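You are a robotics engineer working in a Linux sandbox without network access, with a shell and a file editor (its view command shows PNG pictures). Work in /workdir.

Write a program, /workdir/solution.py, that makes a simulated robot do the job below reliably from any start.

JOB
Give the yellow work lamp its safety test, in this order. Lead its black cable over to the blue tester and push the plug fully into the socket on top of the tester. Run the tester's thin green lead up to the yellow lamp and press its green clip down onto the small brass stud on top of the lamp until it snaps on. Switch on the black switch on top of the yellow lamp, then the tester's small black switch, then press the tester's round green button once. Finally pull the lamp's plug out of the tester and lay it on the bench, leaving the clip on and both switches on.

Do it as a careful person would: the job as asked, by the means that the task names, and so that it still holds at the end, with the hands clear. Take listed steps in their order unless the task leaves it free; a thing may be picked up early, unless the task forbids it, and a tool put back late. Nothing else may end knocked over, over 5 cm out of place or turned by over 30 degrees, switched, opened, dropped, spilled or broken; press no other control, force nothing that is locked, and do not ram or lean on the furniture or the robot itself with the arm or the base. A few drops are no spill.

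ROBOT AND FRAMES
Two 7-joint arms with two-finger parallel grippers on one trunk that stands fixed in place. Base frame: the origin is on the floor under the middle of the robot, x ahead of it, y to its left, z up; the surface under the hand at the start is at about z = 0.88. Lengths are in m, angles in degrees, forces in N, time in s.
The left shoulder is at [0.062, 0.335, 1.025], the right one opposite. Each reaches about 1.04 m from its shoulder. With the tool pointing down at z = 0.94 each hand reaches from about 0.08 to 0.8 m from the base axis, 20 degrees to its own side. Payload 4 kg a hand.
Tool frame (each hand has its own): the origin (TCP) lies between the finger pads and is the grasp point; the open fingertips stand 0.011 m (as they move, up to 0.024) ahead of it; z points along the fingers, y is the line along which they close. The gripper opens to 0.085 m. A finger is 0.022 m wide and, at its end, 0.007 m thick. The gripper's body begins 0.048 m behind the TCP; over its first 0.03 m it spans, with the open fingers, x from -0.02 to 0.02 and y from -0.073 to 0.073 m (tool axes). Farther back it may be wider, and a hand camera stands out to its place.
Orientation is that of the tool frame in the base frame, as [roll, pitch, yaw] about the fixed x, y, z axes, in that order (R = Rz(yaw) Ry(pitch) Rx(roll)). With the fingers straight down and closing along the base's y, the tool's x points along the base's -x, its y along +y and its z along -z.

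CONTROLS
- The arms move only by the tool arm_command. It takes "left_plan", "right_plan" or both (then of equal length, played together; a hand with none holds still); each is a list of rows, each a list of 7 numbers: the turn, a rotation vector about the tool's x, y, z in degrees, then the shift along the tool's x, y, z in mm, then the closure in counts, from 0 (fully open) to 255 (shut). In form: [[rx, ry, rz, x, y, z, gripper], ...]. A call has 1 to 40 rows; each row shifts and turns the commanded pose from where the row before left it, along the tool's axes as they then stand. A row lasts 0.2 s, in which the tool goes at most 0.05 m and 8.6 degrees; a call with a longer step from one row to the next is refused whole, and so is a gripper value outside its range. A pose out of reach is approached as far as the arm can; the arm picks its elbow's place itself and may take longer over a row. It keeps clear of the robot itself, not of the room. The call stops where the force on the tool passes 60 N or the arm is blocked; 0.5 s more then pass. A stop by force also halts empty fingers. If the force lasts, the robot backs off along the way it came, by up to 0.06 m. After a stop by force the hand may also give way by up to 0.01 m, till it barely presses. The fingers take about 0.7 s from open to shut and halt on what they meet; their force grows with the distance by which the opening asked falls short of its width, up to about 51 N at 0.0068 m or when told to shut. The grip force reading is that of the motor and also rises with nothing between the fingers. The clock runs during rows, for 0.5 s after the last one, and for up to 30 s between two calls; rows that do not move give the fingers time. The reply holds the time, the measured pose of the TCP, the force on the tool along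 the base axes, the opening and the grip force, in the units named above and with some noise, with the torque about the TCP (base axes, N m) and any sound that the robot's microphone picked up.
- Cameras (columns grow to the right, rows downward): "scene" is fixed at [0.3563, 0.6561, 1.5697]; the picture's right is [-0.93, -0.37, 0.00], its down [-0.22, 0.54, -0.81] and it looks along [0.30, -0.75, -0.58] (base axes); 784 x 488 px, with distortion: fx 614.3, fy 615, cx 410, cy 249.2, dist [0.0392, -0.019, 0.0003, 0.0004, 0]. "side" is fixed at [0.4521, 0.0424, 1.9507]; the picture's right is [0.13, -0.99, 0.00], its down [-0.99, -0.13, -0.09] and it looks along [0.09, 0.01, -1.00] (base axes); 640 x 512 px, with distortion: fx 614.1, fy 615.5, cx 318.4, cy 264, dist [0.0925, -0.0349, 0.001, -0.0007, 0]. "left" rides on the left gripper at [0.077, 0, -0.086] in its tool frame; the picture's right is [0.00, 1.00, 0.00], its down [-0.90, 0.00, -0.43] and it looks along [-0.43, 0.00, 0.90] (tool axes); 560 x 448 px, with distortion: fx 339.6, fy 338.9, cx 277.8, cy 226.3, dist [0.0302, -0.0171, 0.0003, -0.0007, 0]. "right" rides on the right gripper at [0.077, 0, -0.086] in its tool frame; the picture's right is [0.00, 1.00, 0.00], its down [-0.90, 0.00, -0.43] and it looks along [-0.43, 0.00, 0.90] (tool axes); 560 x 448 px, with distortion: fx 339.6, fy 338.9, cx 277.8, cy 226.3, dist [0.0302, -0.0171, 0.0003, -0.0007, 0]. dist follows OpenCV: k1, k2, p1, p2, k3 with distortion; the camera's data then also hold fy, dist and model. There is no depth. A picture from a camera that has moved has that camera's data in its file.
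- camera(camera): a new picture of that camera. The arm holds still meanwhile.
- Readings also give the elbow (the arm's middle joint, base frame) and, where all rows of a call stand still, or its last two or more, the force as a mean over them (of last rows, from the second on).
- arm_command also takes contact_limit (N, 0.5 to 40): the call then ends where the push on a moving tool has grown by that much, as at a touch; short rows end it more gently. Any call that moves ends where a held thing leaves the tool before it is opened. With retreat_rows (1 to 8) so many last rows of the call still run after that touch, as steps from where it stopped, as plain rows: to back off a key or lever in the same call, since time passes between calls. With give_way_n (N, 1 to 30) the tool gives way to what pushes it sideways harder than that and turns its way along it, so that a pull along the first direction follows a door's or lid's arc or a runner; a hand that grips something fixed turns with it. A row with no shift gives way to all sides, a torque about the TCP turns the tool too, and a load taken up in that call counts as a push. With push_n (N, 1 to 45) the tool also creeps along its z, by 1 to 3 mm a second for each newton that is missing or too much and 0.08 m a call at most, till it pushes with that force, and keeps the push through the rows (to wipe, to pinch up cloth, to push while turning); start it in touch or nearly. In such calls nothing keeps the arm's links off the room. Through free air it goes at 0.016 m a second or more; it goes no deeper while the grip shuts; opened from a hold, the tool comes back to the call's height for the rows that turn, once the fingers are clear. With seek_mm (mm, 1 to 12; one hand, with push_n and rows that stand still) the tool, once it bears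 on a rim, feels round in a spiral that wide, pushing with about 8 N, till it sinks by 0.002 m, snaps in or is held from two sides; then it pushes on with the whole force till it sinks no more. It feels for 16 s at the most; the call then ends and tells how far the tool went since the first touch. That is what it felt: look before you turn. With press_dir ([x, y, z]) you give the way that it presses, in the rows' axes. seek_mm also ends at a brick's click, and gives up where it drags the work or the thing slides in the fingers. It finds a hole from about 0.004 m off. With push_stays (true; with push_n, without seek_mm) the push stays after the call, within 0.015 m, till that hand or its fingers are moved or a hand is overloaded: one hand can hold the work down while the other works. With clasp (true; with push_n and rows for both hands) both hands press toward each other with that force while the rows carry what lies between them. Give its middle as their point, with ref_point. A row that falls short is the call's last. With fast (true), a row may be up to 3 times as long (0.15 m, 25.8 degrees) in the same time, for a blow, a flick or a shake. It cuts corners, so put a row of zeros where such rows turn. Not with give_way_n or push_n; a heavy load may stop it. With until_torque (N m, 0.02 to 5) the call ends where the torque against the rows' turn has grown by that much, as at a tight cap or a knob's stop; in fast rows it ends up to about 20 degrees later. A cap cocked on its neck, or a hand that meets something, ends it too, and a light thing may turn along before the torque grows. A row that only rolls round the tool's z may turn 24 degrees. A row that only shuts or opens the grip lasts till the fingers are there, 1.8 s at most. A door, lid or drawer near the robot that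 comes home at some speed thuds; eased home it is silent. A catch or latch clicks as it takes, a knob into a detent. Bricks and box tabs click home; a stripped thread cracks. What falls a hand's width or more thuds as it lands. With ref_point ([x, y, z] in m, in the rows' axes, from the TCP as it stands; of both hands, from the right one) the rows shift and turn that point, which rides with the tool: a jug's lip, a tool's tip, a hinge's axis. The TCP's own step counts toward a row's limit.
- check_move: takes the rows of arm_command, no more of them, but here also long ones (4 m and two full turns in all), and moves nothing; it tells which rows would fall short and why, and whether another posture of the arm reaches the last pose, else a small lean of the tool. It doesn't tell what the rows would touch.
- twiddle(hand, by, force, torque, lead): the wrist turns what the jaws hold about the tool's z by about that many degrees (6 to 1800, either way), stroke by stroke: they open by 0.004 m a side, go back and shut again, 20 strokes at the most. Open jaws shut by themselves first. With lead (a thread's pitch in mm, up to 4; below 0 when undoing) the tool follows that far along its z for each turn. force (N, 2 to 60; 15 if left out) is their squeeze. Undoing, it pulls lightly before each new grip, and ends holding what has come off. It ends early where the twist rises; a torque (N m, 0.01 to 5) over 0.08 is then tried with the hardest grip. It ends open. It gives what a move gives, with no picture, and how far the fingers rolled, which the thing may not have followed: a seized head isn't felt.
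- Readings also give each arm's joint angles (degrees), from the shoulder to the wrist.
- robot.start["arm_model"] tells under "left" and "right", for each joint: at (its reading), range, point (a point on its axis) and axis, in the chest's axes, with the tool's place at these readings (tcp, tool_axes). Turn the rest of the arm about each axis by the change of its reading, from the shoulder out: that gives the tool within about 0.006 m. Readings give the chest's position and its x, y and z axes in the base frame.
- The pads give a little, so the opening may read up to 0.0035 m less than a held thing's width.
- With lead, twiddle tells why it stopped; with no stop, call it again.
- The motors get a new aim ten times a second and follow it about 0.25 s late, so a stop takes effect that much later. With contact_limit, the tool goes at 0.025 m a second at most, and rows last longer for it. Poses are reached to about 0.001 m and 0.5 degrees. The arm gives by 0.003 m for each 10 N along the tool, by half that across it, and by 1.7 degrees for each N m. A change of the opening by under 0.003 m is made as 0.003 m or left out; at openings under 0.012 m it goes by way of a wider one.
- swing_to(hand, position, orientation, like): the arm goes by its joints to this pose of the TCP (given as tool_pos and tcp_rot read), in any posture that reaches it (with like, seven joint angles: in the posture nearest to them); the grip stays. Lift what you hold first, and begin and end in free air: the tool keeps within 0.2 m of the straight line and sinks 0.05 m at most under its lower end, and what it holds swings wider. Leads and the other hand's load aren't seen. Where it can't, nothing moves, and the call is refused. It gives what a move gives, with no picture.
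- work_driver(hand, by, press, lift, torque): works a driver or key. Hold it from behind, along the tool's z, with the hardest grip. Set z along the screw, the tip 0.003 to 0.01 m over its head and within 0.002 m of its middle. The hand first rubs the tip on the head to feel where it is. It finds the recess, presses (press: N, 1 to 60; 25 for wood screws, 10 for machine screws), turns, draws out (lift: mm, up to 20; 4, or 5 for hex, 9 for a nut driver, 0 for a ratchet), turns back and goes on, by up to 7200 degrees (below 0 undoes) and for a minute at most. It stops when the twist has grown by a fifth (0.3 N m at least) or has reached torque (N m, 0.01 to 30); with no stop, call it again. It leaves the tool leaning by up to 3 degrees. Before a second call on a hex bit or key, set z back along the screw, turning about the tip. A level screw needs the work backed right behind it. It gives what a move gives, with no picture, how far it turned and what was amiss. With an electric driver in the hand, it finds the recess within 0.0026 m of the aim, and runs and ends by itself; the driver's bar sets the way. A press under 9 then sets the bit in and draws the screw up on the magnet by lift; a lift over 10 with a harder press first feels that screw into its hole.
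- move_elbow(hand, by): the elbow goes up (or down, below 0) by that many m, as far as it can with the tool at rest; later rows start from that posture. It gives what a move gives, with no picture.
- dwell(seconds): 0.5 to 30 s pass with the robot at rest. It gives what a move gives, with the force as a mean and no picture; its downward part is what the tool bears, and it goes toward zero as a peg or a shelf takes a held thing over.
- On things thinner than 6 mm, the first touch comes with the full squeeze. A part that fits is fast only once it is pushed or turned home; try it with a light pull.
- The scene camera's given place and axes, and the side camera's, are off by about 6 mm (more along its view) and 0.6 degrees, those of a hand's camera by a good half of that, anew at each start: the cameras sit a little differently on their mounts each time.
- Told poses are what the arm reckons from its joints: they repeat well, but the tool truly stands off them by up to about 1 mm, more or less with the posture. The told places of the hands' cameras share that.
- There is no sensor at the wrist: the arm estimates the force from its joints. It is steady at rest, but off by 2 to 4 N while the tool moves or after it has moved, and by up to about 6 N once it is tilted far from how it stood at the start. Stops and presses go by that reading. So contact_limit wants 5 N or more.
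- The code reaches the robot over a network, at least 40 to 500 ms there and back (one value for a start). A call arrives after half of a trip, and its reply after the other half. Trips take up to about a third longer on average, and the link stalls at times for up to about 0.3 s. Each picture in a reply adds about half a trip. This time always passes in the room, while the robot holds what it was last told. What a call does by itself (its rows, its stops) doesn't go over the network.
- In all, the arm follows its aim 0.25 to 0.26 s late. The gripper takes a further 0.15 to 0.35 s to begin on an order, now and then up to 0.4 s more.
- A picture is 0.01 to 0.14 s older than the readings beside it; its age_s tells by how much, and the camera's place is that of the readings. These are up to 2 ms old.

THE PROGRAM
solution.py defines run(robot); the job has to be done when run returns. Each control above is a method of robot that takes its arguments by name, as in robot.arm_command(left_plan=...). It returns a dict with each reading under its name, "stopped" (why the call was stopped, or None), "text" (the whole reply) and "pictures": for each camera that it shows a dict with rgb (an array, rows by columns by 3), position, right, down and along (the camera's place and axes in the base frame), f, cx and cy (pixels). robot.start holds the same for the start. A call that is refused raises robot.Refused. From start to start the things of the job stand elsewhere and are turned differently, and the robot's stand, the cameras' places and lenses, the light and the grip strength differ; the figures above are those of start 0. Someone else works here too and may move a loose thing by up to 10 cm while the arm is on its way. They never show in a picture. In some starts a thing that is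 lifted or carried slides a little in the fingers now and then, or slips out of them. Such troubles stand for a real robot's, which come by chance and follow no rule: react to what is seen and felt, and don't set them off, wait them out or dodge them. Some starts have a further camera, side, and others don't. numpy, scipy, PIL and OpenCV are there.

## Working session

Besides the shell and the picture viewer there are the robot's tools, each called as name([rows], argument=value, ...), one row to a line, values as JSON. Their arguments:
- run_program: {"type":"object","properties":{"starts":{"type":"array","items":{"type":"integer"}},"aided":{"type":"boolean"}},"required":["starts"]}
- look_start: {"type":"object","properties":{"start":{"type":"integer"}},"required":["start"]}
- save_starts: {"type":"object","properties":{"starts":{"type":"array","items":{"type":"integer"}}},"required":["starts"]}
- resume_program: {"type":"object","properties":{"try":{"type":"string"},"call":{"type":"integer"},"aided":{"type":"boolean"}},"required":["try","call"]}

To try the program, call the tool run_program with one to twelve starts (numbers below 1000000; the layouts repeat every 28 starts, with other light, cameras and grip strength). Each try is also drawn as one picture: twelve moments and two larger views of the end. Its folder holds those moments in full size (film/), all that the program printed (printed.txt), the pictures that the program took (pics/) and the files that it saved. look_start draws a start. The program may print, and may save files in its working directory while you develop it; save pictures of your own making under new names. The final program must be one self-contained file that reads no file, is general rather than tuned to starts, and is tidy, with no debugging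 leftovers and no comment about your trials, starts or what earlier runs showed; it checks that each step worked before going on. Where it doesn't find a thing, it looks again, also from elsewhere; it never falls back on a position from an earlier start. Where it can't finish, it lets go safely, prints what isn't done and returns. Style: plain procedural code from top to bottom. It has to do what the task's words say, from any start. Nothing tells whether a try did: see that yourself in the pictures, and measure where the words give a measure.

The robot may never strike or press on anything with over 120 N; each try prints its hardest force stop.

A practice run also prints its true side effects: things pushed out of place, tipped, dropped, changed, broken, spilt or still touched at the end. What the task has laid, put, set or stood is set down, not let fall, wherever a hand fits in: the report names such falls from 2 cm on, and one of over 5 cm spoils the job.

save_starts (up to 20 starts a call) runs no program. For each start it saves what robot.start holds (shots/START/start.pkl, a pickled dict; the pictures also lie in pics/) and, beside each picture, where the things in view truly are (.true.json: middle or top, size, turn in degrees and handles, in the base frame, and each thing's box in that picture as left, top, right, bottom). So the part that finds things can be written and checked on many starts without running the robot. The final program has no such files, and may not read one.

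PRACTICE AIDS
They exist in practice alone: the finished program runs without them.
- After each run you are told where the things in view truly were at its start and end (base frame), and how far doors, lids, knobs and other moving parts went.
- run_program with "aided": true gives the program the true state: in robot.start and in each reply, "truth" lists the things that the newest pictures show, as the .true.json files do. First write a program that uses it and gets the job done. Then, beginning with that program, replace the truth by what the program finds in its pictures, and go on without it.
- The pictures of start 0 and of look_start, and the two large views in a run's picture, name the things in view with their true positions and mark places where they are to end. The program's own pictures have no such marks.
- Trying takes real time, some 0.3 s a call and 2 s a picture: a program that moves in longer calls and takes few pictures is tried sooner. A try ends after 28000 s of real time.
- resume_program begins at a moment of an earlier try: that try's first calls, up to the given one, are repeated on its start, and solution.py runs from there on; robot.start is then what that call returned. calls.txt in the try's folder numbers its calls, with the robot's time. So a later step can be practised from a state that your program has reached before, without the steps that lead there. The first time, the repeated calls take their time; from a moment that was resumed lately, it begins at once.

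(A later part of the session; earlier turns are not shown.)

View /workdir/runs/038_start352/film.png

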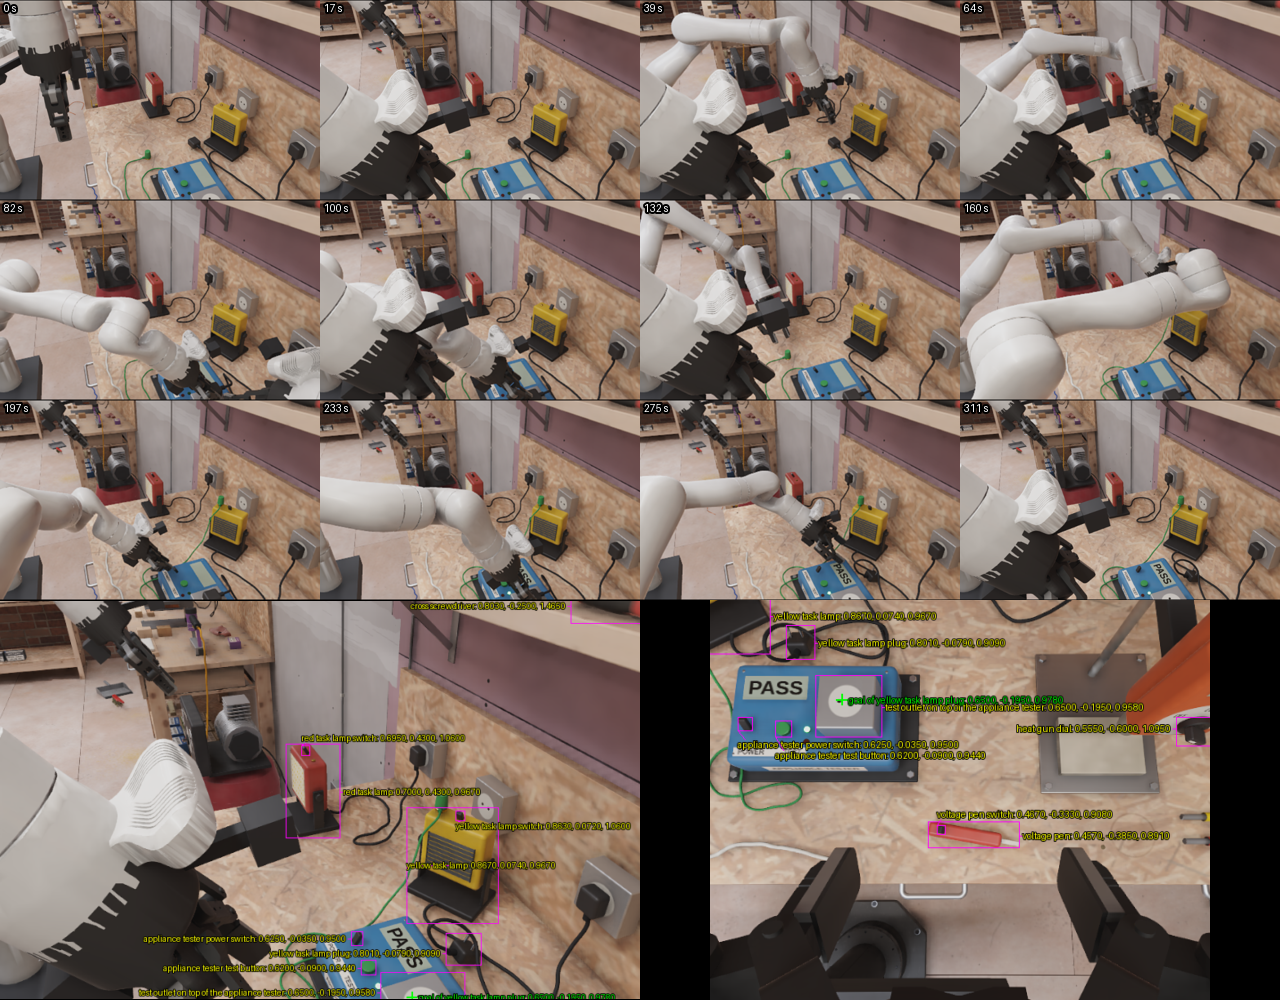

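```bash
cd /workdir && grep -n -A45 "lay_down right" runs/038_start352/trace.txt | cut -c1-200; grep -n -A6 "^def on_bench" solution.py; cat dev/parts/60_find*
```

```text
274: 241.0    lay_down right plug ()
275- 241.0      best_goal right plug (([[490.7, -84.7, 897.3] [0.0, -90.0, 0.0]],16.230),([[490.7, -84.7, 897.3] [45.0, -90.0, 0.0]],15.527),([[490.7, -84.7, 897.3] [90.0, -90.0, 0.0]],15.105)..200) -
276- 245.2      #119 arm_c R 13  [843.0, -86.8, 944.0] [180.0, -30.2, 0.2] q [14, 61, -26, 36, -142, -60, 146] F [2.1, 3.0, 1.7] w 0.036 
277- 245.2      travel right [[843.7, -86.8, 944.3] [-179.9, -30.0, 0.1]] [[-0.003, 0.001, 0.019, 0.028]] -> True cpu 0.6
278- 247.8      #120 arm_c R 17 {'contact_limit': 6} [844.9, -86.6, 926.5] [-179.6, -30.4, -0.1] q [14, 62, -26, 38, -140, -57, 144] F [0.5, 1.9, 1.9] w 0.036 ['stopped in row 10 (right hand): the for
279- 249.0      #121 arm_c R 1  [843.6, -87.5, 925.2] [-179.9, -29.8, 0.1] q [14, 62, -26, 37, -141, -58, 145] F [2.1, 1.1, 0.5] w 0.0575 
280- 250.8      #122 arm_c R 6  [821.0, -86.9, 978.9] [-179.9, -29.8, 0.1] q [14, 56, -28, 40, -141, -62, 145] F [0.9, 0.4, 1.0] w 0.0575 
281- 252.8      #123 arm_c R 4  [806.0, -86.4, 1034.8] [-180.0, -29.7, 0.1] q [14, 53, -30, 36, -141, -69, 147] F [3.2, 0.4, 1.5] w 0.0575 
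282- 252.8      travel right [[806.9, -87.1, 1036.2] [-179.6, -30.4, -0.1]] -> True cpu 0.6
283- 252.8    lay_down -> None cpu 1.4
284- 252.8    find_loose plug
285- 254.9      #124 arm_c R 4  [785.3, -86.9, 1040.4] [179.5, -29.6, 0.4] q [14, 50, -27, 43, -142, -67, 144] F [0.3, 1.6, 2.0] w 0.0853 
286- 254.9      travel right [[785.4, -87.1, 1041.2] [180.0, -30.0, 0.0]] None -> True cpu 0.6
287- 254.9      #125 pic right
288- 260.5      #126 arm_c R 16  [797.8, -179.4, 1010.2] [-179.2, -49.5, 59.3] q [-1, 50, 9, 56, -59, 64, 88] F [-1.6, 1.4, 1.2] w 0.0853 
289- 260.5      travel right [[798.8, -179.4, 1010.7] [180.0, -50.0, 60.0]] None -> True
290- 260.5      #127 pic right
291- 260.5      socket_is_filled (v125,v127) -> False
292- 260.5      likely_places (v125,v127) black [0.898, 0.911, 0.96, 0.989] -> ([[810.0, -80.0, 911.0] [0.0, 0.0, 0.0]],[[815.0, 80.0, 911.0] [0.0, 0.0, 0.0]],[[755.0, -65.0, 960.0] [0.0, 0.0, 0.0]])
293- 260.5      pose_in (v125,v127) plug [0.81, -0.08, 0.911] -> ([[798.0, -81.0, 897.9] [-155.4, -2.4, 90.7]],0.470) cpu 3.3
294- 260.5      pose_in (v125,v127) plug [0.755, -0.065, 0.96] -> ([[749.9, -61.5, 945.3] [115.1, -9.2, 13.7]],0.300) cpu 3.2
295- 260.5      best_find plug (v125,v127) [0.852, -0.087, 0.913] -> ([[798.0, -81.0, 897.9] [-155.4, -2.4, 90.7]],0.470) cpu 6.8
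296- 272.3      #128 arm_c R 19  [705.7, -27.5, 995.3] [179.1, -49.8, -29.2] q [70, 62, 71, 63, -16, 54, -57] F [1.8, 0.3, 1.0] w 0.0853 
297- 275.3      #129 move_ R 0  [705.4, -27.4, 995.8] [179.2, -49.7, -29.3] q [52, 49, 19, 62, 39, 59, -88] F [3.2, 0.2, 1.6] w 0.0853 
298- 275.3      travel right [[705.7, -27.8, 995.4] [180.0, -50.0, -30.0]] None -> True
299- 275.3      #130 pic right
300- 279.8      #131 arm_c R 16  [722.3, -155.9, 996.7] [-179.7, -49.1, 44.8] q [-27, 44, -49, 88, -1, 20, 45] F [-2.3, 1.1, 0.9] w 0.0853 
301- 282.6      #132 move_ R 0  [722.4, -156.1, 996.3] [-179.6, -49.1, 44.7] q [-10, 36, -17, 89, -52, 29, 84] F [-0.4, 2.4, 0.1] w 0.0853 
302- 282.6      travel right [[722.7, -156.3, 995.4] [180.0, -50.0, 45.0]] None -> True
303- 282.6      #133 pic right
304- 282.6      likely_places (v125,v127,v130..4) black [0.898, 0.911, 0.96, 0.989] -> ([[805.0, -80.0, 898.0] [0.0, 0.0, 0.0]],[[815.0, 75.0, 911.0] [0.0, 0.0, 0.0]],[[825.0, 20.0, 960.0] [0.0, 0.0, 
305- 282.6      pose_in (v125,v127,v130..4) plug [0.805, -0.08, 0.898] -> ([[798.2, -81.0, 897.3] [-156.4, -1.5, 90.7]],0.533) cpu 6.1
306- 282.6      best_find plug (v125,v127,v130..4) [0.798, -0.081, 0.898] -> ([[798.2, -81.0, 897.3] [-156.4, -1.5, 90.7]],0.533) cpu 6.4
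307- 282.6      map_cable right plug (v125,v127,v130..4)
308- 282.6        WINDING -116
309- 282.6        cable_near (v125,v127,v130..4) [0.798, -0.081, 0.897] -> arr(590, 3)
310- 282.6      map_cable -> None cpu 1.0
311- 282.6    find_loose -> True cpu 16.4
312- 282.6  unplug -> True cpu 20.1
313-Done: unplug the lamp and lay the plug on the bench
314- 282.6  still_set
315- 292.7    #134 arm_c R 7  [591.1, -65.4, 1075.7] [-179.9, -19.7, 45.1] q [33, 26, 17, 71, -18, 67, 31] F [0.6, -0.1, -0.2] w 0.0853 
316- 292.7    travel right [[590.4, -66.3, 1073.4] [180.0, -20.0, 45.0]] None -> True
317- 292.7    #135 pic right
318- 296.7    #136 arm_c R 13  [422.0, -358.2, 1275.1] [179.6, -34.5, 0.0] q [29, -18, 21, 87, 11, 75, -6] F [1.1, 0.0, 0.1] w 0.0853 
319- 298.7    #137 arm_c R 3  [422.1, -358.0, 1274.9] [179.6, -34.4, 0.0] q [29, -18, 21, 87, 11, 75, -6] F [1.2, 0.3, 0.1] w 0.0853 
1143:def on_bench(plug):
1144-    return plug[2, 3] < BENCH_Z + 0.037
1145-
1146-
1147-def plug_in_socket():
1148-    """Whether the plug, as last seen, stands with its pins in the socket."""
1149-    plug = known.get("plug")


# ---------------------------------------------------------------- finding the things

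# A shape is its colour, its convex parts, and the height in its own frame under which its outline is not used.
SHAPES = {
    "tester": ("blue", [rounded_box((0.0835, 0.132, 0.03), 0.0095, (0, 0.0685, 0.0304))], 0.045),
    "lamp": ("yellow", [rounded_box((0.06, 0.025, 0.03), 0.008, (0, 0, 0.1397))], 0.155),
    "switch": ("black", [rounded_box((0.0057, 0.0037, 0.01), 0.0016, (0, 0, 0.01))], -1),
    "plug": ("black", [rounded_box(PLUG_HALF, 0.006),
                       rod((0, 1, 0), ((0, -0.019, 0.001), 0.0054), ((0, -0.034, 0.001), 0.0054))], -1),
    "clip": ("green", [rod(UP, ((0, 0, -0.012), 0.0113), ((0, 0, 0.0144), 0.01), ((0, 0, 0.017), 0.008)),
                       rod((0, 1, 0), ((0, -0.01, -0.0103), 0.0037), ((0, -0.02, -0.0103), 0.0037))], -1),
}
ON_BENCH = (0.01, 0.01, 0.0002, 0.1, 0.1, 6)


def survey(shift=0.0):
    """Both hands look over the bench from several poses, and so do the fixed cameras."""
    for hand in HANDS:
        want_fingers(hand, OPEN)
        if not park(hand):
            return
    views = [take_picture(camera) for camera in known["fixed cameras"]]
    for position, heading, tilt in SURVEY:
        move_both({hand: mirrored(hand, np.array(position) + [shift, 0, 0], heading, tilt) for hand in HANDS})
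        views += [take_picture(hand) for hand in HANDS]
    move_both({hand: rest_pose(hand) for hand in HANDS})
    for hand in HANDS:
        if hand not in known["mount error"]:
            calibrate(hand, [view for view in views if view["camera"] == hand])
    known["survey"] = views
    find_lamp(views)
    for place in likely_places(views, "red", [BENCH_Z + 0.165], (0.116, 0.048)):
        known["other lamp"] = shifted(place, -0.165 * UP)


def patch(view, image, middle, radius):
    """An image's values on a level square round a point, with their places and distances from it."""
    steps = np.arange(-radius, radius, 0.0004)
    points = grid(middle[0] + steps, middle[1] + steps, middle[2])
    pixels = project(view, points)
    clear = in_picture(view, pixels).all() and not hidden(view["pose"][:3, 3], middle, view["screens"])
    return sample(image, pixels), points, np.linalg.norm(points - middle, axis=-1) if clear else None


def between_holes(views, near):
    """For each view that shows two dark holes near a place, the point between them."""
    middles = []
    for view in views:
        black, points, away = patch(view, tone(view, "black"), near, 0.018)
        if away is not None:
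            holes = np.clip(black + 0.3, 0, 1) * (away < 0.018)
            if 100 < holes.sum() < 500:
                middles.append(np.average(points.reshape(-1, 3), axis=0, weights=holes.ravel()))
    return middles


def find_tester():
    """Places the tester by the outline of its case and then by the two holes of its socket."""
    views = [view for view in known["survey"] if view["camera"] in HANDS]
    for place in likely_places(known["survey"], "blue", [BENCH_Z + 0.06], (0.26, 0.16)):
        for yaw in (-90, 90):
            pose = place @ frame(turn(UP, yaw)) @ frame(position=(0, -0.0685, -0.06))
            pose, share = fit(views, SHAPES["tester"], pose, ON_BENCH)
            for _ in range(3):
                middles = between_holes(views, placed(pose, SOCKET))
                if middles:
                    pose = frame(pose[:3, :3], np.median(middles, axis=0) - SOCKET)
            if share > 0.3 and len(middles) >= 2:
                known["tester"] = pose
                return True
    return False


def stud_evidence(views, lamp):
    """Above zero where the pictures show a dark spot at the stud's place on the lamp, below where they show none."""
    evidence = 0.0
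    for view in views:
        bright, _, away = patch(view, view["rgb"][..., :2].sum(axis=-1), placed(lamp, STUD), 0.016)
        green = patch(view, tone(view, "green"), placed(lamp, STUD), 0.008)[0]
        if away is not None and green.max() < 0.5:
            contrast = 1 - bright[away < 0.004].mean() / np.median(bright[(away > 0.013) & (away < 0.016)])
            evidence += np.clip(contrast - 0.08, -0.08, 0.15)
    return evidence


def place_lamp(pose, views):
    """Notes the lamp's pose: with the clip, once that is on, and till then turned round if the stud is opposite."""
    turned = pose @ frame(turn(UP, 180))
    if known["clip is on"]:
        known["clip"] = pose @ inverse(known["lamp"]) @ known["clip"]
    elif stud_evidence(views, turned) > stud_evidence(views, pose) + 0.04:
        pose = turned
    known["lamp"] = pose


def find_lamp(views):
    near = [view for view in views if view["camera"] in HANDS]
    for place in likely_places(views, "yellow", [BENCH_Z + 0.165], (0.116, 0.048)):
        pose, share = fit(near, SHAPES["lamp"], shifted(place, -0.165 * UP), ON_BENCH, (25, 16, 12, 8, 5, 3, 2))
        if share > 0.3:
            sides = (pose, pose @ frame(turn(UP, 180)))
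            place_lamp(min(sides, key=lambda side: turn_between(side, known.get("lamp", pose))), near)
            return True
    return False


def look_at(hand, target, distance, wish, load=None, leave_out=(), unseen=()):
    """A picture of target from a free pose; wish gives a cost for the direction from target to the camera.

    Where there is room, the camera stays farther off than that distance, which keeps the fingers over loops of cable.
    """
    poses = np.array([viewing_pose(target, distance + more, heading, tilt)
                      for more in (0, 0.045) for heading in range(-135, 136, 15) for tilt in range(10, 81, 10)])
    cameras = poses[:, :3, :3] @ CAMERA_PLACE + poses[:, :3, 3]
    cost = 2 * awkwardness(hand, poses, OPEN if load is None else opening(hand), load, leave_out)
    cost += wish(unit(cameras - target)) + distance_between(poses, aim(hand)) + turn_between(poses, aim(hand)) / 150
    cost += (np.maximum(BENCH_Z + 0.15 - poses[:, 2, 3], 0) / 0.04) ** 2
    rim = target + 0.02 * np.array([level(degrees) for degrees in range(0, 360, 60)])
    screens = obstacles(leave_out + unseen) + hand_boxes(other_hand(hand), hand)[-2:]
    for index in np.flatnonzero(np.isfinite(cost)):
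        cost[index] += 4 * hidden(cameras[index], rim, screens).mean()
    for index in np.argsort(cost)[:min(3, np.isfinite(cost).sum())]:
        before = known["reading"]
        if travel(hand, poses[index], load, leave_out):
            return take_picture(hand)
        if known["reading"]["stopped"] and known["reading"] is not before:
            break
    return None


def from_above(directions):
    return (angle_between(directions, UP) / 25) ** 2


def nearer_hand(target):
    return min(HANDS, key=lambda hand: np.linalg.norm(target - shoulder(hand)))


def check_lamp(hand, load=None, leave_out=()):
    """Looks at the lamp from above and places it anew, wherever it now stands."""
    for _ in range(3):
        before = known["lamp"]
        view = look_at(hand, placed(before, LAMP_PIVOT), 0.22, from_above, load, leave_out, ("lamp switch", "clip"))
        if view is None:
            return None
        near, far = (fit([view], SHAPES["lamp"], before, ON_BENCH, wide + (8, 5, 3, 2)) for wide in ((), (25, 12)))
        pose, share = far if far[1] > near[1] + 0.04 else near
        if share > 0.5 and distance_between(pose, before) < 0.02:
            place_lamp(pose, [view])
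            return view
        if not find_lamp([view]):
            find_lamp([view] + [take_picture(camera) for camera in known["fixed cameras"] + [other_hand(hand)]])
    return None


def resting_poses(name, position):
    """Ways in which the plug or the clip is likely to lie here, each with a handicap for how seldom it does."""
    if name == "plug":
        leans = [(turn((1, 0, 0), tilt), 0.0) for tilt in (0, 20, 40, 70, -25, -70)]
        leans += [(turn((0, 1, 0), roll), 0.03) for roll in (-90, 90)]
    else:
        leans = [(np.eye(3), 0.0)] + [(turn((0, 1, 0), 90) @ turn(UP, roll), 0.03) for roll in range(0, 360, 60)]
    return [(frame(turn(UP, yaw) @ lean, position), handicap) for lean, handicap in leans for yaw in range(0, 360, 20)]


def contrast(views, shape, pose):
    """A rough measure of how well a shape covers its colour and no more."""
    colour, parts, _ = shape
    total = 0.0
    for view in views:
        points, normals = outline(view, parts, pose, 4.0)
        if len(points):
            pixels = project(view, placed(pose, points))[:, None] + np.array([-3, 3])[:, None] * normals[:, None]
            inside, outside = np.clip(sample(tone(view, colour), pixels), 0, 1).mean(axis=0)
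            total += inside - 0.5 * outside
    return total / len(views)


def pin_evidence(views, pose):
    """How clearly something thin stands out where the pins of a plug in this pose would be."""
    total = 0.0
    for view, tip in itertools.product(views, PIN_TIPS):
        points = placed(pose, tip + np.outer(np.linspace(0.002, 0.014, 7), UP))
        across = 0.0045 * unit(np.cross(pose[:3, 2], points[0] - view["pose"][:3, 3]))
        strip = points[:, None] + np.array([-1, 0, 1])[:, None] * across
        covered = hidden(view["pose"][:3, 3], strip, view["screens"] + [box(pose, -PLUG_HALF, PLUG_HALF)])
        left, pin, right = np.moveaxis(sample(view["rgb"], project(view, strip)), 1, 0)
        standout = np.minimum(np.abs(pin - left).mean(axis=1), np.abs(pin - right).mean(axis=1))
        total += np.sum(np.clip(standout / 10 - 1, -1, 2)[~covered.any(axis=1)])
    return total


def pins_side(views, pose):
    """The plug's outline is the same upside down; this picks the pose whose pins show and stand on, not in, things."""
    def merit(side):
        lowest = room_at(placed(side, np.vstack([PIN_TIPS, *SHAPES["plug"][1]])), obstacles(("socket",))).min()
        return pin_evidence(views, side) / 10 + side[2, 2] + min(lowest + 0.004, 0) / 0.003 - abs(lowest) / 0.008

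    return max((pose, pose @ frame(turn((0, 1, 0), 180))), key=merit)


def scored_fits(views, name, guesses, reaches):
    """Fits from the most promising guesses, each with a score: the share of its outline that fits, plus pins seen."""
    shape, fits = SHAPES[name], []
    for pose, handicap in sorted(guesses, key=lambda guess: guess[1] / 2 - contrast(views, shape, guess[0]))[:10]:
        pose, score = fit(views, shape, pose, (0.005, 0.005, 0.005, 12, 8, 12), reaches)
        if name == "plug":
            pose = pins_side(views, pose)
            score += np.clip(pin_evidence(views, pose) / 200, 0, 0.25)
        fits.append((score - handicap, pose))
    return fits


def pose_in(views, name, position):
    """The pose of the plug or the clip near a position and its score; poor fits are tried again, turned all ways."""
    radius = 0.0205 if name == "plug" else 0.013
    ball = (SHAPES[name][0], [rounded_box(np.full(3, radius), radius)], -1)
    middle = fit(views, ball, frame(position=position), (0.01, 0.01, 0.01, 0, 0, 0), (24, 16, 12))[0][:3, 3]
    fits = scored_fits(views, name, resting_poses(name, middle), (12, 8, 5, 3, 2))
    for _ in range(6):
        fits.sort(key=lambda entry: -entry[0])
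        if not 0.2 < fits[0][0] < 0.68:
            break
        guesses = [(pose @ frame(rotation) @ small_move(known["random"].normal(0, 3 * [0.003] + 3 * [0.2])), 0.03)
                   for _, pose in fits[:10] for rotation in Rotation.create_group("O").as_matrix()]
        fits += scored_fits(views, name, guesses, (7, 5, 3, 2))
    score, pose = max(fits, key=lambda entry: entry[0])
    return pose, score


def cable_near(views, middle):
    """Points round a place that are black in all of these views, and not for a known thing: a cable."""
    steps = np.arange(-0.06, 0.061, 0.003)
    heights = np.arange(max(BENCH_Z + 0.003, middle[2] - 0.03), middle[2] + 0.07, 0.003)
    points = np.array([grid(middle[0] + steps, middle[1] + steps, height) for height in heights])
    dark = boxes_of("plate", "foot", "yoke", "switch", "plug")
    if "plug" in known:
        dark.append(box(known["plug"], (-0.008, -0.055, -0.008), (0.008, 0.0, 0.009)))
    black = len(views) > 1
    for view in views:
        pixels = project(view, points.reshape(len(heights), -1, 3))
        black = black & (sample(cv2.dilate(tone(view, "black"), np.ones((3, 3))), pixels) > 0.5)
    points = points.reshape(len(heights), -1, 3)[black]
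    for view in views:
        origin = view["pose"][:3, 3]
        points = points[~hidden(origin, origin + 3 * (points - origin), view["screens"] + dark)]
    return points


def places_for(name, views, count):
    """Where these views suggest the plug or the clip: on the bench, on the tester, in the socket or on the lamp."""
    size, heights = (0.036, (0.018, 0.031, 0.08, 0.109)) if name == "plug" else (0.022, (0.016, 0.076, 0.19))
    solids = boxes_of("head", "foot", "yoke", "plate", "tester", "socket", "button", "outlet", "gun", "wall")
    places = likely_places(views, SHAPES[name][0], BENCH_Z + np.array(heights), (size, size), count, solids)
    return [place[:3, 3] for place in places if np.linalg.norm(place[:3, 3] - placed(known["tester"], BUTTON)) > 0.03]


def socket_goals():
    """The plug's two poses in the socket, each with a cost; its cable had better leave toward the wall."""
    return [(known["tester"] @ frame(turn(UP, yaw), PLUG_HOME), cost) for yaw, cost in ((90, 0), (-90, 4))]


def above_home(pose):
    return pose[2, 3] - placed(known["tester"], PLUG_HOME)[2]


def seated(pose):
    """The plug's pose when it is home, the same way round as this one."""
    return min((goal for goal, _ in socket_goals()), key=lambda goal: turn_between(goal, pose))


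def on_bench(plug):
    return plug[2, 3] < BENCH_Z + 0.037


def plug_in_socket():
    """Whether the plug, as last seen, stands with its pins in the socket."""
    plug = known.get("plug")
    return plug is not None and distance_between(plug, seated(plug)) < 0.017 and turn_between(plug, seated(plug)) < 25


def socket_is_filled(views):
    """Whether it is black where the top of a seated plug would be; that holds also with the cable lying across."""
    top = placed(known["tester"], PLUG_HOME + PLUG_HALF * UP)
    patches = [patch(view, tone(view, "black"), top, 0.011) for view in views]
    shares = [np.mean(black > 0.3) for black, _, away in patches if away is not None]
    return len(shares) > 0 and min(shares) > 0.8


def two_more_views(hand, place, views):
    """Adds close views of a place: the very first from above, and each other one from well aside of those so far."""
    def apart(ways):
        sights = [view["pose"][:3, 3] - place for view in views]
        return sum((np.maximum(42 - angle_between(ways, sight), 0) / 12) ** 2 for sight in sights)

    for _ in range(2):
        view = look_at(hand, place, 0.2, apart if views else from_above)
        if view is None:
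            break
        views = views + [view]
    return views


def follow(views, colour, start, steps):
    """Points a centimetre apart on a cable of this colour, from the two of start on: the best of many smooth courses.

    Where a view shows a broad patch of that colour, or nothing, the cable may or may not run.
    """
    shades, disc = [np.clip(tone(view, colour), 0, 1) for view in views], np.ones((17, 17))
    strands = [cv2.GaussianBlur(shade - 0.55 * cv2.morphologyEx(shade, cv2.MORPH_OPEN, disc), (0, 0), 1.5)
               for shade in shades]
    bends = np.array(list(itertools.product((-0.35, 0, 0.35), repeat=3)))
    courses, scores = np.array([start]), np.zeros(1)
    for _ in range(steps):
        ways = unit(courses[:, -1] - courses[:, -2])[:, None]
        onward = unit(ways + bends + known["random"].normal(0, 0.08, (len(ways), len(bends), 3)))
        ahead, seen = courses[:, -1, None] + 0.01 * onward, []
        for view, strand in zip(views, strands):
            pixels = project(view, ahead)
            clear = in_picture(view, pixels) & ~hidden(view["pose"][:3, 3], ahead, view["screens"])
            seen.append(np.where(clear, sample(strand, pixels), 0.4))
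        height = ahead[..., 2] - BENCH_Z
        unlikely = (angle_between(ways, onward) / 42) ** 2 + 0.5 * onward[..., 2] ** 2 + 6 * height + 2 * (height < 0)
        totals = (scores[:, None] + np.mean(seen, axis=0) + np.min(seen, axis=0) - unlikely).ravel()
        ahead, order = ahead.reshape(-1, 3), np.argsort(-totals)
        best = order[np.sort(np.unique(np.round(ahead[order] / 0.002), axis=0, return_index=True)[1])[:300]]
        courses, scores = np.concatenate([courses[best // len(bends)], ahead[best, None]], axis=1), totals[best]
    return courses[0]


def measure_winding(views):
    """Notes how far the black cable winds round the plug on its way to the lamp, anticlockwise from above."""
    plug = known["plug"]
    course = follow(views, "black", placed(plug, [(0, -0.024, 0.001), (0, -0.034, 0.001)]), 24)
    bearings = bearing(np.vstack([course, known["lamp"][:3, 3]]) - plug[:3, 3])
    known["winding"] = wrapped(np.diff(bearings)).sum()


def map_cable(hand, name, views):
    """Notes where the cables run near a thing; beside the clip, a third view tells that more exactly."""
    middle = known[name][:3, 3]
    if name == "clip":
        known["lead"] = follow(views, "green", placed(known[name], [(0, -0.01, -0.0103), (0, -0.02, -0.0103)]), 5)
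    else:
        measure_winding(views)
    known["cable"] = cable_near(views, middle)
    if name == "clip" and len(views) == 2 and np.sum(np.linalg.norm(known["cable"] - middle, axis=1) < 0.04) > 10:
        across = unit(np.cross(*(view["pose"][:3, 3] - middle for view in views)))
        third = look_at(hand, middle, 0.22, lambda ways: (np.maximum(0.55 - np.abs(ways @ across), 0) / 0.12) ** 2,
                        unseen=(name,))
        if third:
            known["cable"] = cable_near(views + [third], middle)


def best_find(name, views, place, radius):
    """The best pose that these views give the plug or the clip near a place, clear of other things, and its score."""
    best, best_score = frame(position=place), 0.0
    for near in places_for(name, views, 3) if views else []:
        if math.dist(near[:2], place[:2]) < radius and best_score < 0.68:
            pose, score = pose_in(views, name, near)
            if score > best_score and room_at(pose[:3, 3], obstacles()) > 0.005:
                best, best_score = pose, score
    return best, best_score


def look_closely(name, place, least_score, allowance=0.0, widely=True):
    """Places the plug or the clip from close views of a place; tells whether it is there.

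    Its fit needs that score, less the allowance if it lies right at the place. What shows only near the rim of the
    pictures is followed up with new ones, and so is a doubtful fit.
    """
    hand = nearer_hand(place)
    want_fingers(hand, OPEN)
    if distance_between(aim(other_hand(hand)), frame(position=place)) < 0.35:
        park(other_hand(hand))
    views = two_more_views(hand, place, [])
    in_socket = name == "plug" and socket_is_filled(views)
    pose, score = best_find(name, views, place, 0.16 if widely else 0.06)
    away = math.dist(pose[:3, 3], place)
    needed = 0.62 if in_socket else least_score - allowance * np.clip((0.1 - away) / 0.06, 0, 1)
    promising = score > (needed if in_socket else needed - 0.12)
    if promising and away > 0.06 and widely:
        return look_closely(name, pose[:3, 3], least_score, 0.05, False)
    if promising and score < 0.6:
        views = two_more_views(hand, pose[:3, 3], views)
        pose, score = best_find(name, views, pose[:3, 3], 0.06)
        needed = min(needed, least_score - 0.045 * (len(views) - 2))
    if score > needed:
        known[name] = pose
    elif in_socket:
        fits = [fit(views, SHAPES[name], goal, (0.001, 0.001, 0.005, 2, 2, 2)) for goal, _ in socket_goals()]
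        known[name] = max(fits, key=lambda entry: entry[1])[0]
    if name == "plug" and plug_in_socket():
        known[name] = shifted(seated(known[name]), above_home(known[name]) * UP)
    if name in known:
        map_cable(hand, name, views)
    return name in known


def find_loose(name):
    """Finds the plug or the clip: where it was last, else by the views of the whole bench, else by new ones."""
    least_score, shifts = 0.55, (None, 0.0, 0.05)
    if name in known:
        if look_closely(name, known.pop(name)[:3, 3], least_score, 0.17):
            return True
        shifts = (0.0, 0.05, -0.03)
    for shift in shifts:
        if shift is not None:
            survey(shift)
        if any(look_closely(name, place, least_score) for place in places_for(name, known["survey"], 4)[:3]):
            return True
        least_score -= 0.07
    return False


def switch_is_on(view, pivot):
    off, on = (fit([view], SHAPES["switch"], pivot @ frame(turn((1, 0, 0), lean)), (0.001,) * 3 + (2,) * 3, (4, 2))[1]
               for lean in (30, -30))
    return on > max(off, 0.2)
```

```bash
cd /workdir && awk '/find_loose clip/{f=1} f' runs/038_start345/trace.txt | cut -c1-210 | grep -v -E "likely_places|cable_near" | head -60
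```

```text
 125.0  find_loose clip
 129.3    #50 arm_c L 10  [528.1, 125.0, 1030.8] [179.9, -20.1, 0.0] q [28, 17, -2, 93, 13, 53, -36] F [0.0, 1.0, 0.7] w 0.0853 
 130.9    #51 arm_c L 3  [528.1, 125.4, 1031.1] [179.9, -20.2, 0.1] q [28, 17, -2, 93, 13, 53, -36] F [0.1, 1.1, 0.7] w 0.0853 
 130.9    travel left [[527.2, 124.7, 1033.8] [180.0, -20.0, 0.0]] None -> True
 130.9    #52 pic left
 135.2    #53 arm_c L 10  [495.7, 49.5, 991.4] [179.4, -50.2, 45.1] q [76, 39, 28, 86, 35, 69, -113] F [0.5, 1.6, 0.1] w 0.0853 
 135.2    ELBOW OFF 0.039 predicted [68, 38, 15, 85, 42, 74, -118]
 136.8    #54 move_ L 0  [496.2, 49.7, 991.1] [179.4, -50.2, 45.6] q [70, 38, 18, 85, 40, 73, -117] F [-0.1, 0.1, -0.2] w 0.0853 
 136.8    travel left [[495.4, 49.4, 993.6] [180.0, -50.0, 45.0]] None -> True
 136.8    #55 pic left
 136.8    pose_in (v52,v55) clip [0.571, 0.125, 0.896] -> ([[568.9, 120.8, 897.5] [1.0, 1.3, -89.3]],0.867)
 136.8    best_find clip (v52,v55) [0.571, 0.125, 0.896] -> ([[568.9, 120.8, 897.5] [1.0, 1.3, -89.3]],0.867) cpu 0.8
 136.8    map_cable left clip (v52,v55)
 136.8    map_cable -> None
 136.8  find_loose -> True cpu 2.1
 136.8  take_hold clip (([[549.7, 303.2, 1070.9] [0.0, 0.0, 90.0]],0.643),([[549.7, 303.2, 1070.9] [0.0, 0.0, 110.0]],1.003),([[549.7, 303.2, 1070.9] [0.0, 0.0, 130.0]],1.444)..18)
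 136.8    plan_carry clip (([[549.7, 303.2, 1070.9] [0.0, 0.0, 90.0]],0.643),([[549.7, 303.2, 1070.9] [0.0, 0.0, 110.0]],1.003),([[549.7, 303.2, 1070.9] [0.0, 0.0, 130.0]],1.444)..18) -> ((left,[[-2.4, 0.0, 19.
 150.3    #56 arm_c L 19  [568.2, 131.1, 969.2] [-178.7, -8.7, -89.7] q [-12, 44, -56, 75, 30, 72, 47] F [0.6, -0.6, -1.2] w 0.0437 
 150.3    ELBOW OFF 0.069 predicted [-2, 37, -33, 75, 13, 68, 60]
 152.8    #57 move_ L 0  [568.4, 131.0, 969.5] [-178.6, -8.7, -89.6] q [6, 34, -19, 76, 3, 67, 67] F [0.2, 1.4, 0.7] w 0.0437 
 152.8    travel left [[567.5, 131.1, 971.7] [-179.0, -8.7, -89.5]] -> True cpu 0.6
 152.8    close_on left clip [[-2.4, 0.0, 19.8] [180.0, -10.0, 0.0]] 0.022
 152.8      #58 pic left
 152.8      fit (v58) [[568.9, 120.8, 897.5] [1.0, 1.3, -89.3]] (14,8,5..5) -> ([[569.8, 119.9, 897.1] [0.3, 1.7, -89.8]],0.847)
 157.3      #59 arm_c L 14 {'contact_limit': 12} [571.0, 121.8, 914.1] [-179.3, -8.2, -90.0] q [7, 38, -18, 79, 5, 60, 66] F [-0.3, 1.3, 1.3] w 0.0437 
 158.5      #60 arm_c L 1  [571.1, 121.8, 914.3] [-179.3, -8.3, -90.0] q [7, 38, -18, 79, 5, 60, 66] F [-0.3, 1.2, 1.1] w 0.0437 
 160.8      #61 arm_c L 6  [570.3, 127.9, 974.6] [-179.3, -8.3, -90.0] q [6, 35, -19, 74, 4, 69, 67] F [0.3, 0.3, -1.6] w 0.0437 
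 160.8    close_on -> False
 160.8  take_hold -> None cpu 7.1
 160.8  find_loose clip
 163.0    #62 arm_c L 4  [570.4, 163.4, 1033.2] [-179.6, -20.0, -90.3] q [-7, 32, -25, 73, -7, 73, 78] F [-0.6, 0.1, -1.0] w 0.0848 
 163.0    travel left [[569.8, 163.4, 1034.8] [180.0, -20.0, -90.0]] None -> True
 163.0    #63 pic left
 170.2    #64 arm_c L 22  [517.4, 28.0, 992.1] [179.5, -50.2, 60.2] q [78, 55, 52, 64, 9, 84, -101] F [1.1, -0.4, 0.3] w 0.0848 
 170.2    ELBOW OFF 0.089 predicted [65, 49, 20, 62, 32, 90, -115]
 172.6    #65 move_ L 0  [516.9, 28.3, 992.4] [179.5, -50.2, 60.1] q [65, 49, 19, 63, 32, 89, -116] F [1.0, -1.1, -1.3] w 0.0848 
 172.6    travel left [[516.5, 27.7, 994.6] [180.0, -50.0, 60.0]] None -> True cpu 0.6
 172.6    #66 pic left
 172.6    pose_in (v63,v66) clip [0.571, 0.121, 0.896] -> ([[569.0, 120.6, 897.9] [2.4, 1.5, -89.2]],0.787)
 172.6    best_find clip (v63,v66) [0.57, 0.12, 0.897] -> ([[569.0, 120.6, 897.9] [2.4, 1.5, -89.2]],0.787) cpu 0.7
 172.6    map_cable left clip (v63,v66)
 172.6    map_cable -> None
 172.6  find_loose -> True cpu 2.0
 172.6  take_hold clip (([[549.7, 303.2, 1070.9] [0.0, 0.0, 90.0]],0.643),([[549.7, 303.2, 1070.9] [0.0, 0.0, 110.0]],1.003),([[549.7, 303.2, 1070.9] [0.0, 0.0, 130.0]],1.444)..18)
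 172.6    plan_carry clip (([[549.7, 303.2, 1070.9] [0.0, 0.0, 90.0]],0.643),([[549.7, 303.2, 1070.9] [0.0, 0.0, 110.0]],1.003),([[549.7, 303.2, 1070.9] [0.0, 0.0, 130.0]],1.444)..18) -> ((left,[[-1.9, -1.6, 19
 185.2    #67 arm_c L 16  [559.7, 127.9, 969.9] [-176.9, -10.6, -49.9] q [-1, 32, -34, 85, 19, 58, 13] F [-0.3, -0.6, 0.1] w 0.0437 
 185.2    ELBOW OFF 0.037 predicted [8, 29, -20, 85, 9, 57, 21]
 187.1    #68 move_ L 0  [558.5, 127.8, 969.6] [-176.9, -10.6, -49.9] q [10, 28, -17, 86, 8, 56, 22] F [0.5, 1.2, 0.6] w 0.0437 
 187.1    travel left [[558.2, 127.7, 971.7] [-177.2, -10.4, -49.7]] -> True cpu 0.5
 187.1    close_on left clip [[-1.9, -1.6, 19.8] [180.0, -10.0, 40.0]] 0.022
 187.1      #69 pic left
 187.1      fit (v69) [[569.0, 120.6, 897.9] [2.4, 1.5, -89.2]] (14,8,5..5) -> ([[569.9, 120.3, 897.8] [1.4, 1.4, -89.6]],0.706)
 191.4      #70 arm_c L 13 {'contact_limit': 12} [569.0, 122.1, 915.1] [-177.8, -10.1, -50.2] q [10, 34, -17, 88, 8, 50, 22] F [-0.9, 0.9, 2.1] w 0.0437 
 193.7      #71 arm_c L 1  [569.1, 122.0, 915.6] [-177.8, -10.1, -50.2] q [10, 34, -17, 88, 8, 50, 22] F [-0.9, 1.1, 2.1] w 0.0225 
 193.7    close_on -> True
 193.7  take_hold -> left cpu 7.1
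 195.8  #72 arm_c L 6  [564.2, 125.3, 968.4] [-177.8, -10.2, -50.2] q [9, 30, -18, 84, 7, 58, 23] F [-0.7, 1.4, -2.8] w 0.0225 
 195.8  snap_clip left
 195.8    best_goal left clip (([[549.7, 303.2, 1070.9] [0.0, 0.0, 90.0]],0.643),([[549.7, 303.2, 1070.9] [0.0, 0.0, 110.0]],1.003),([[549.7, 303.2, 1070.9] [0.0, 0.0, 130.0]],1.444)..18) -> [[549.7, 303.2, 107
 195.8    check_lamp left arr(2, 4)
```

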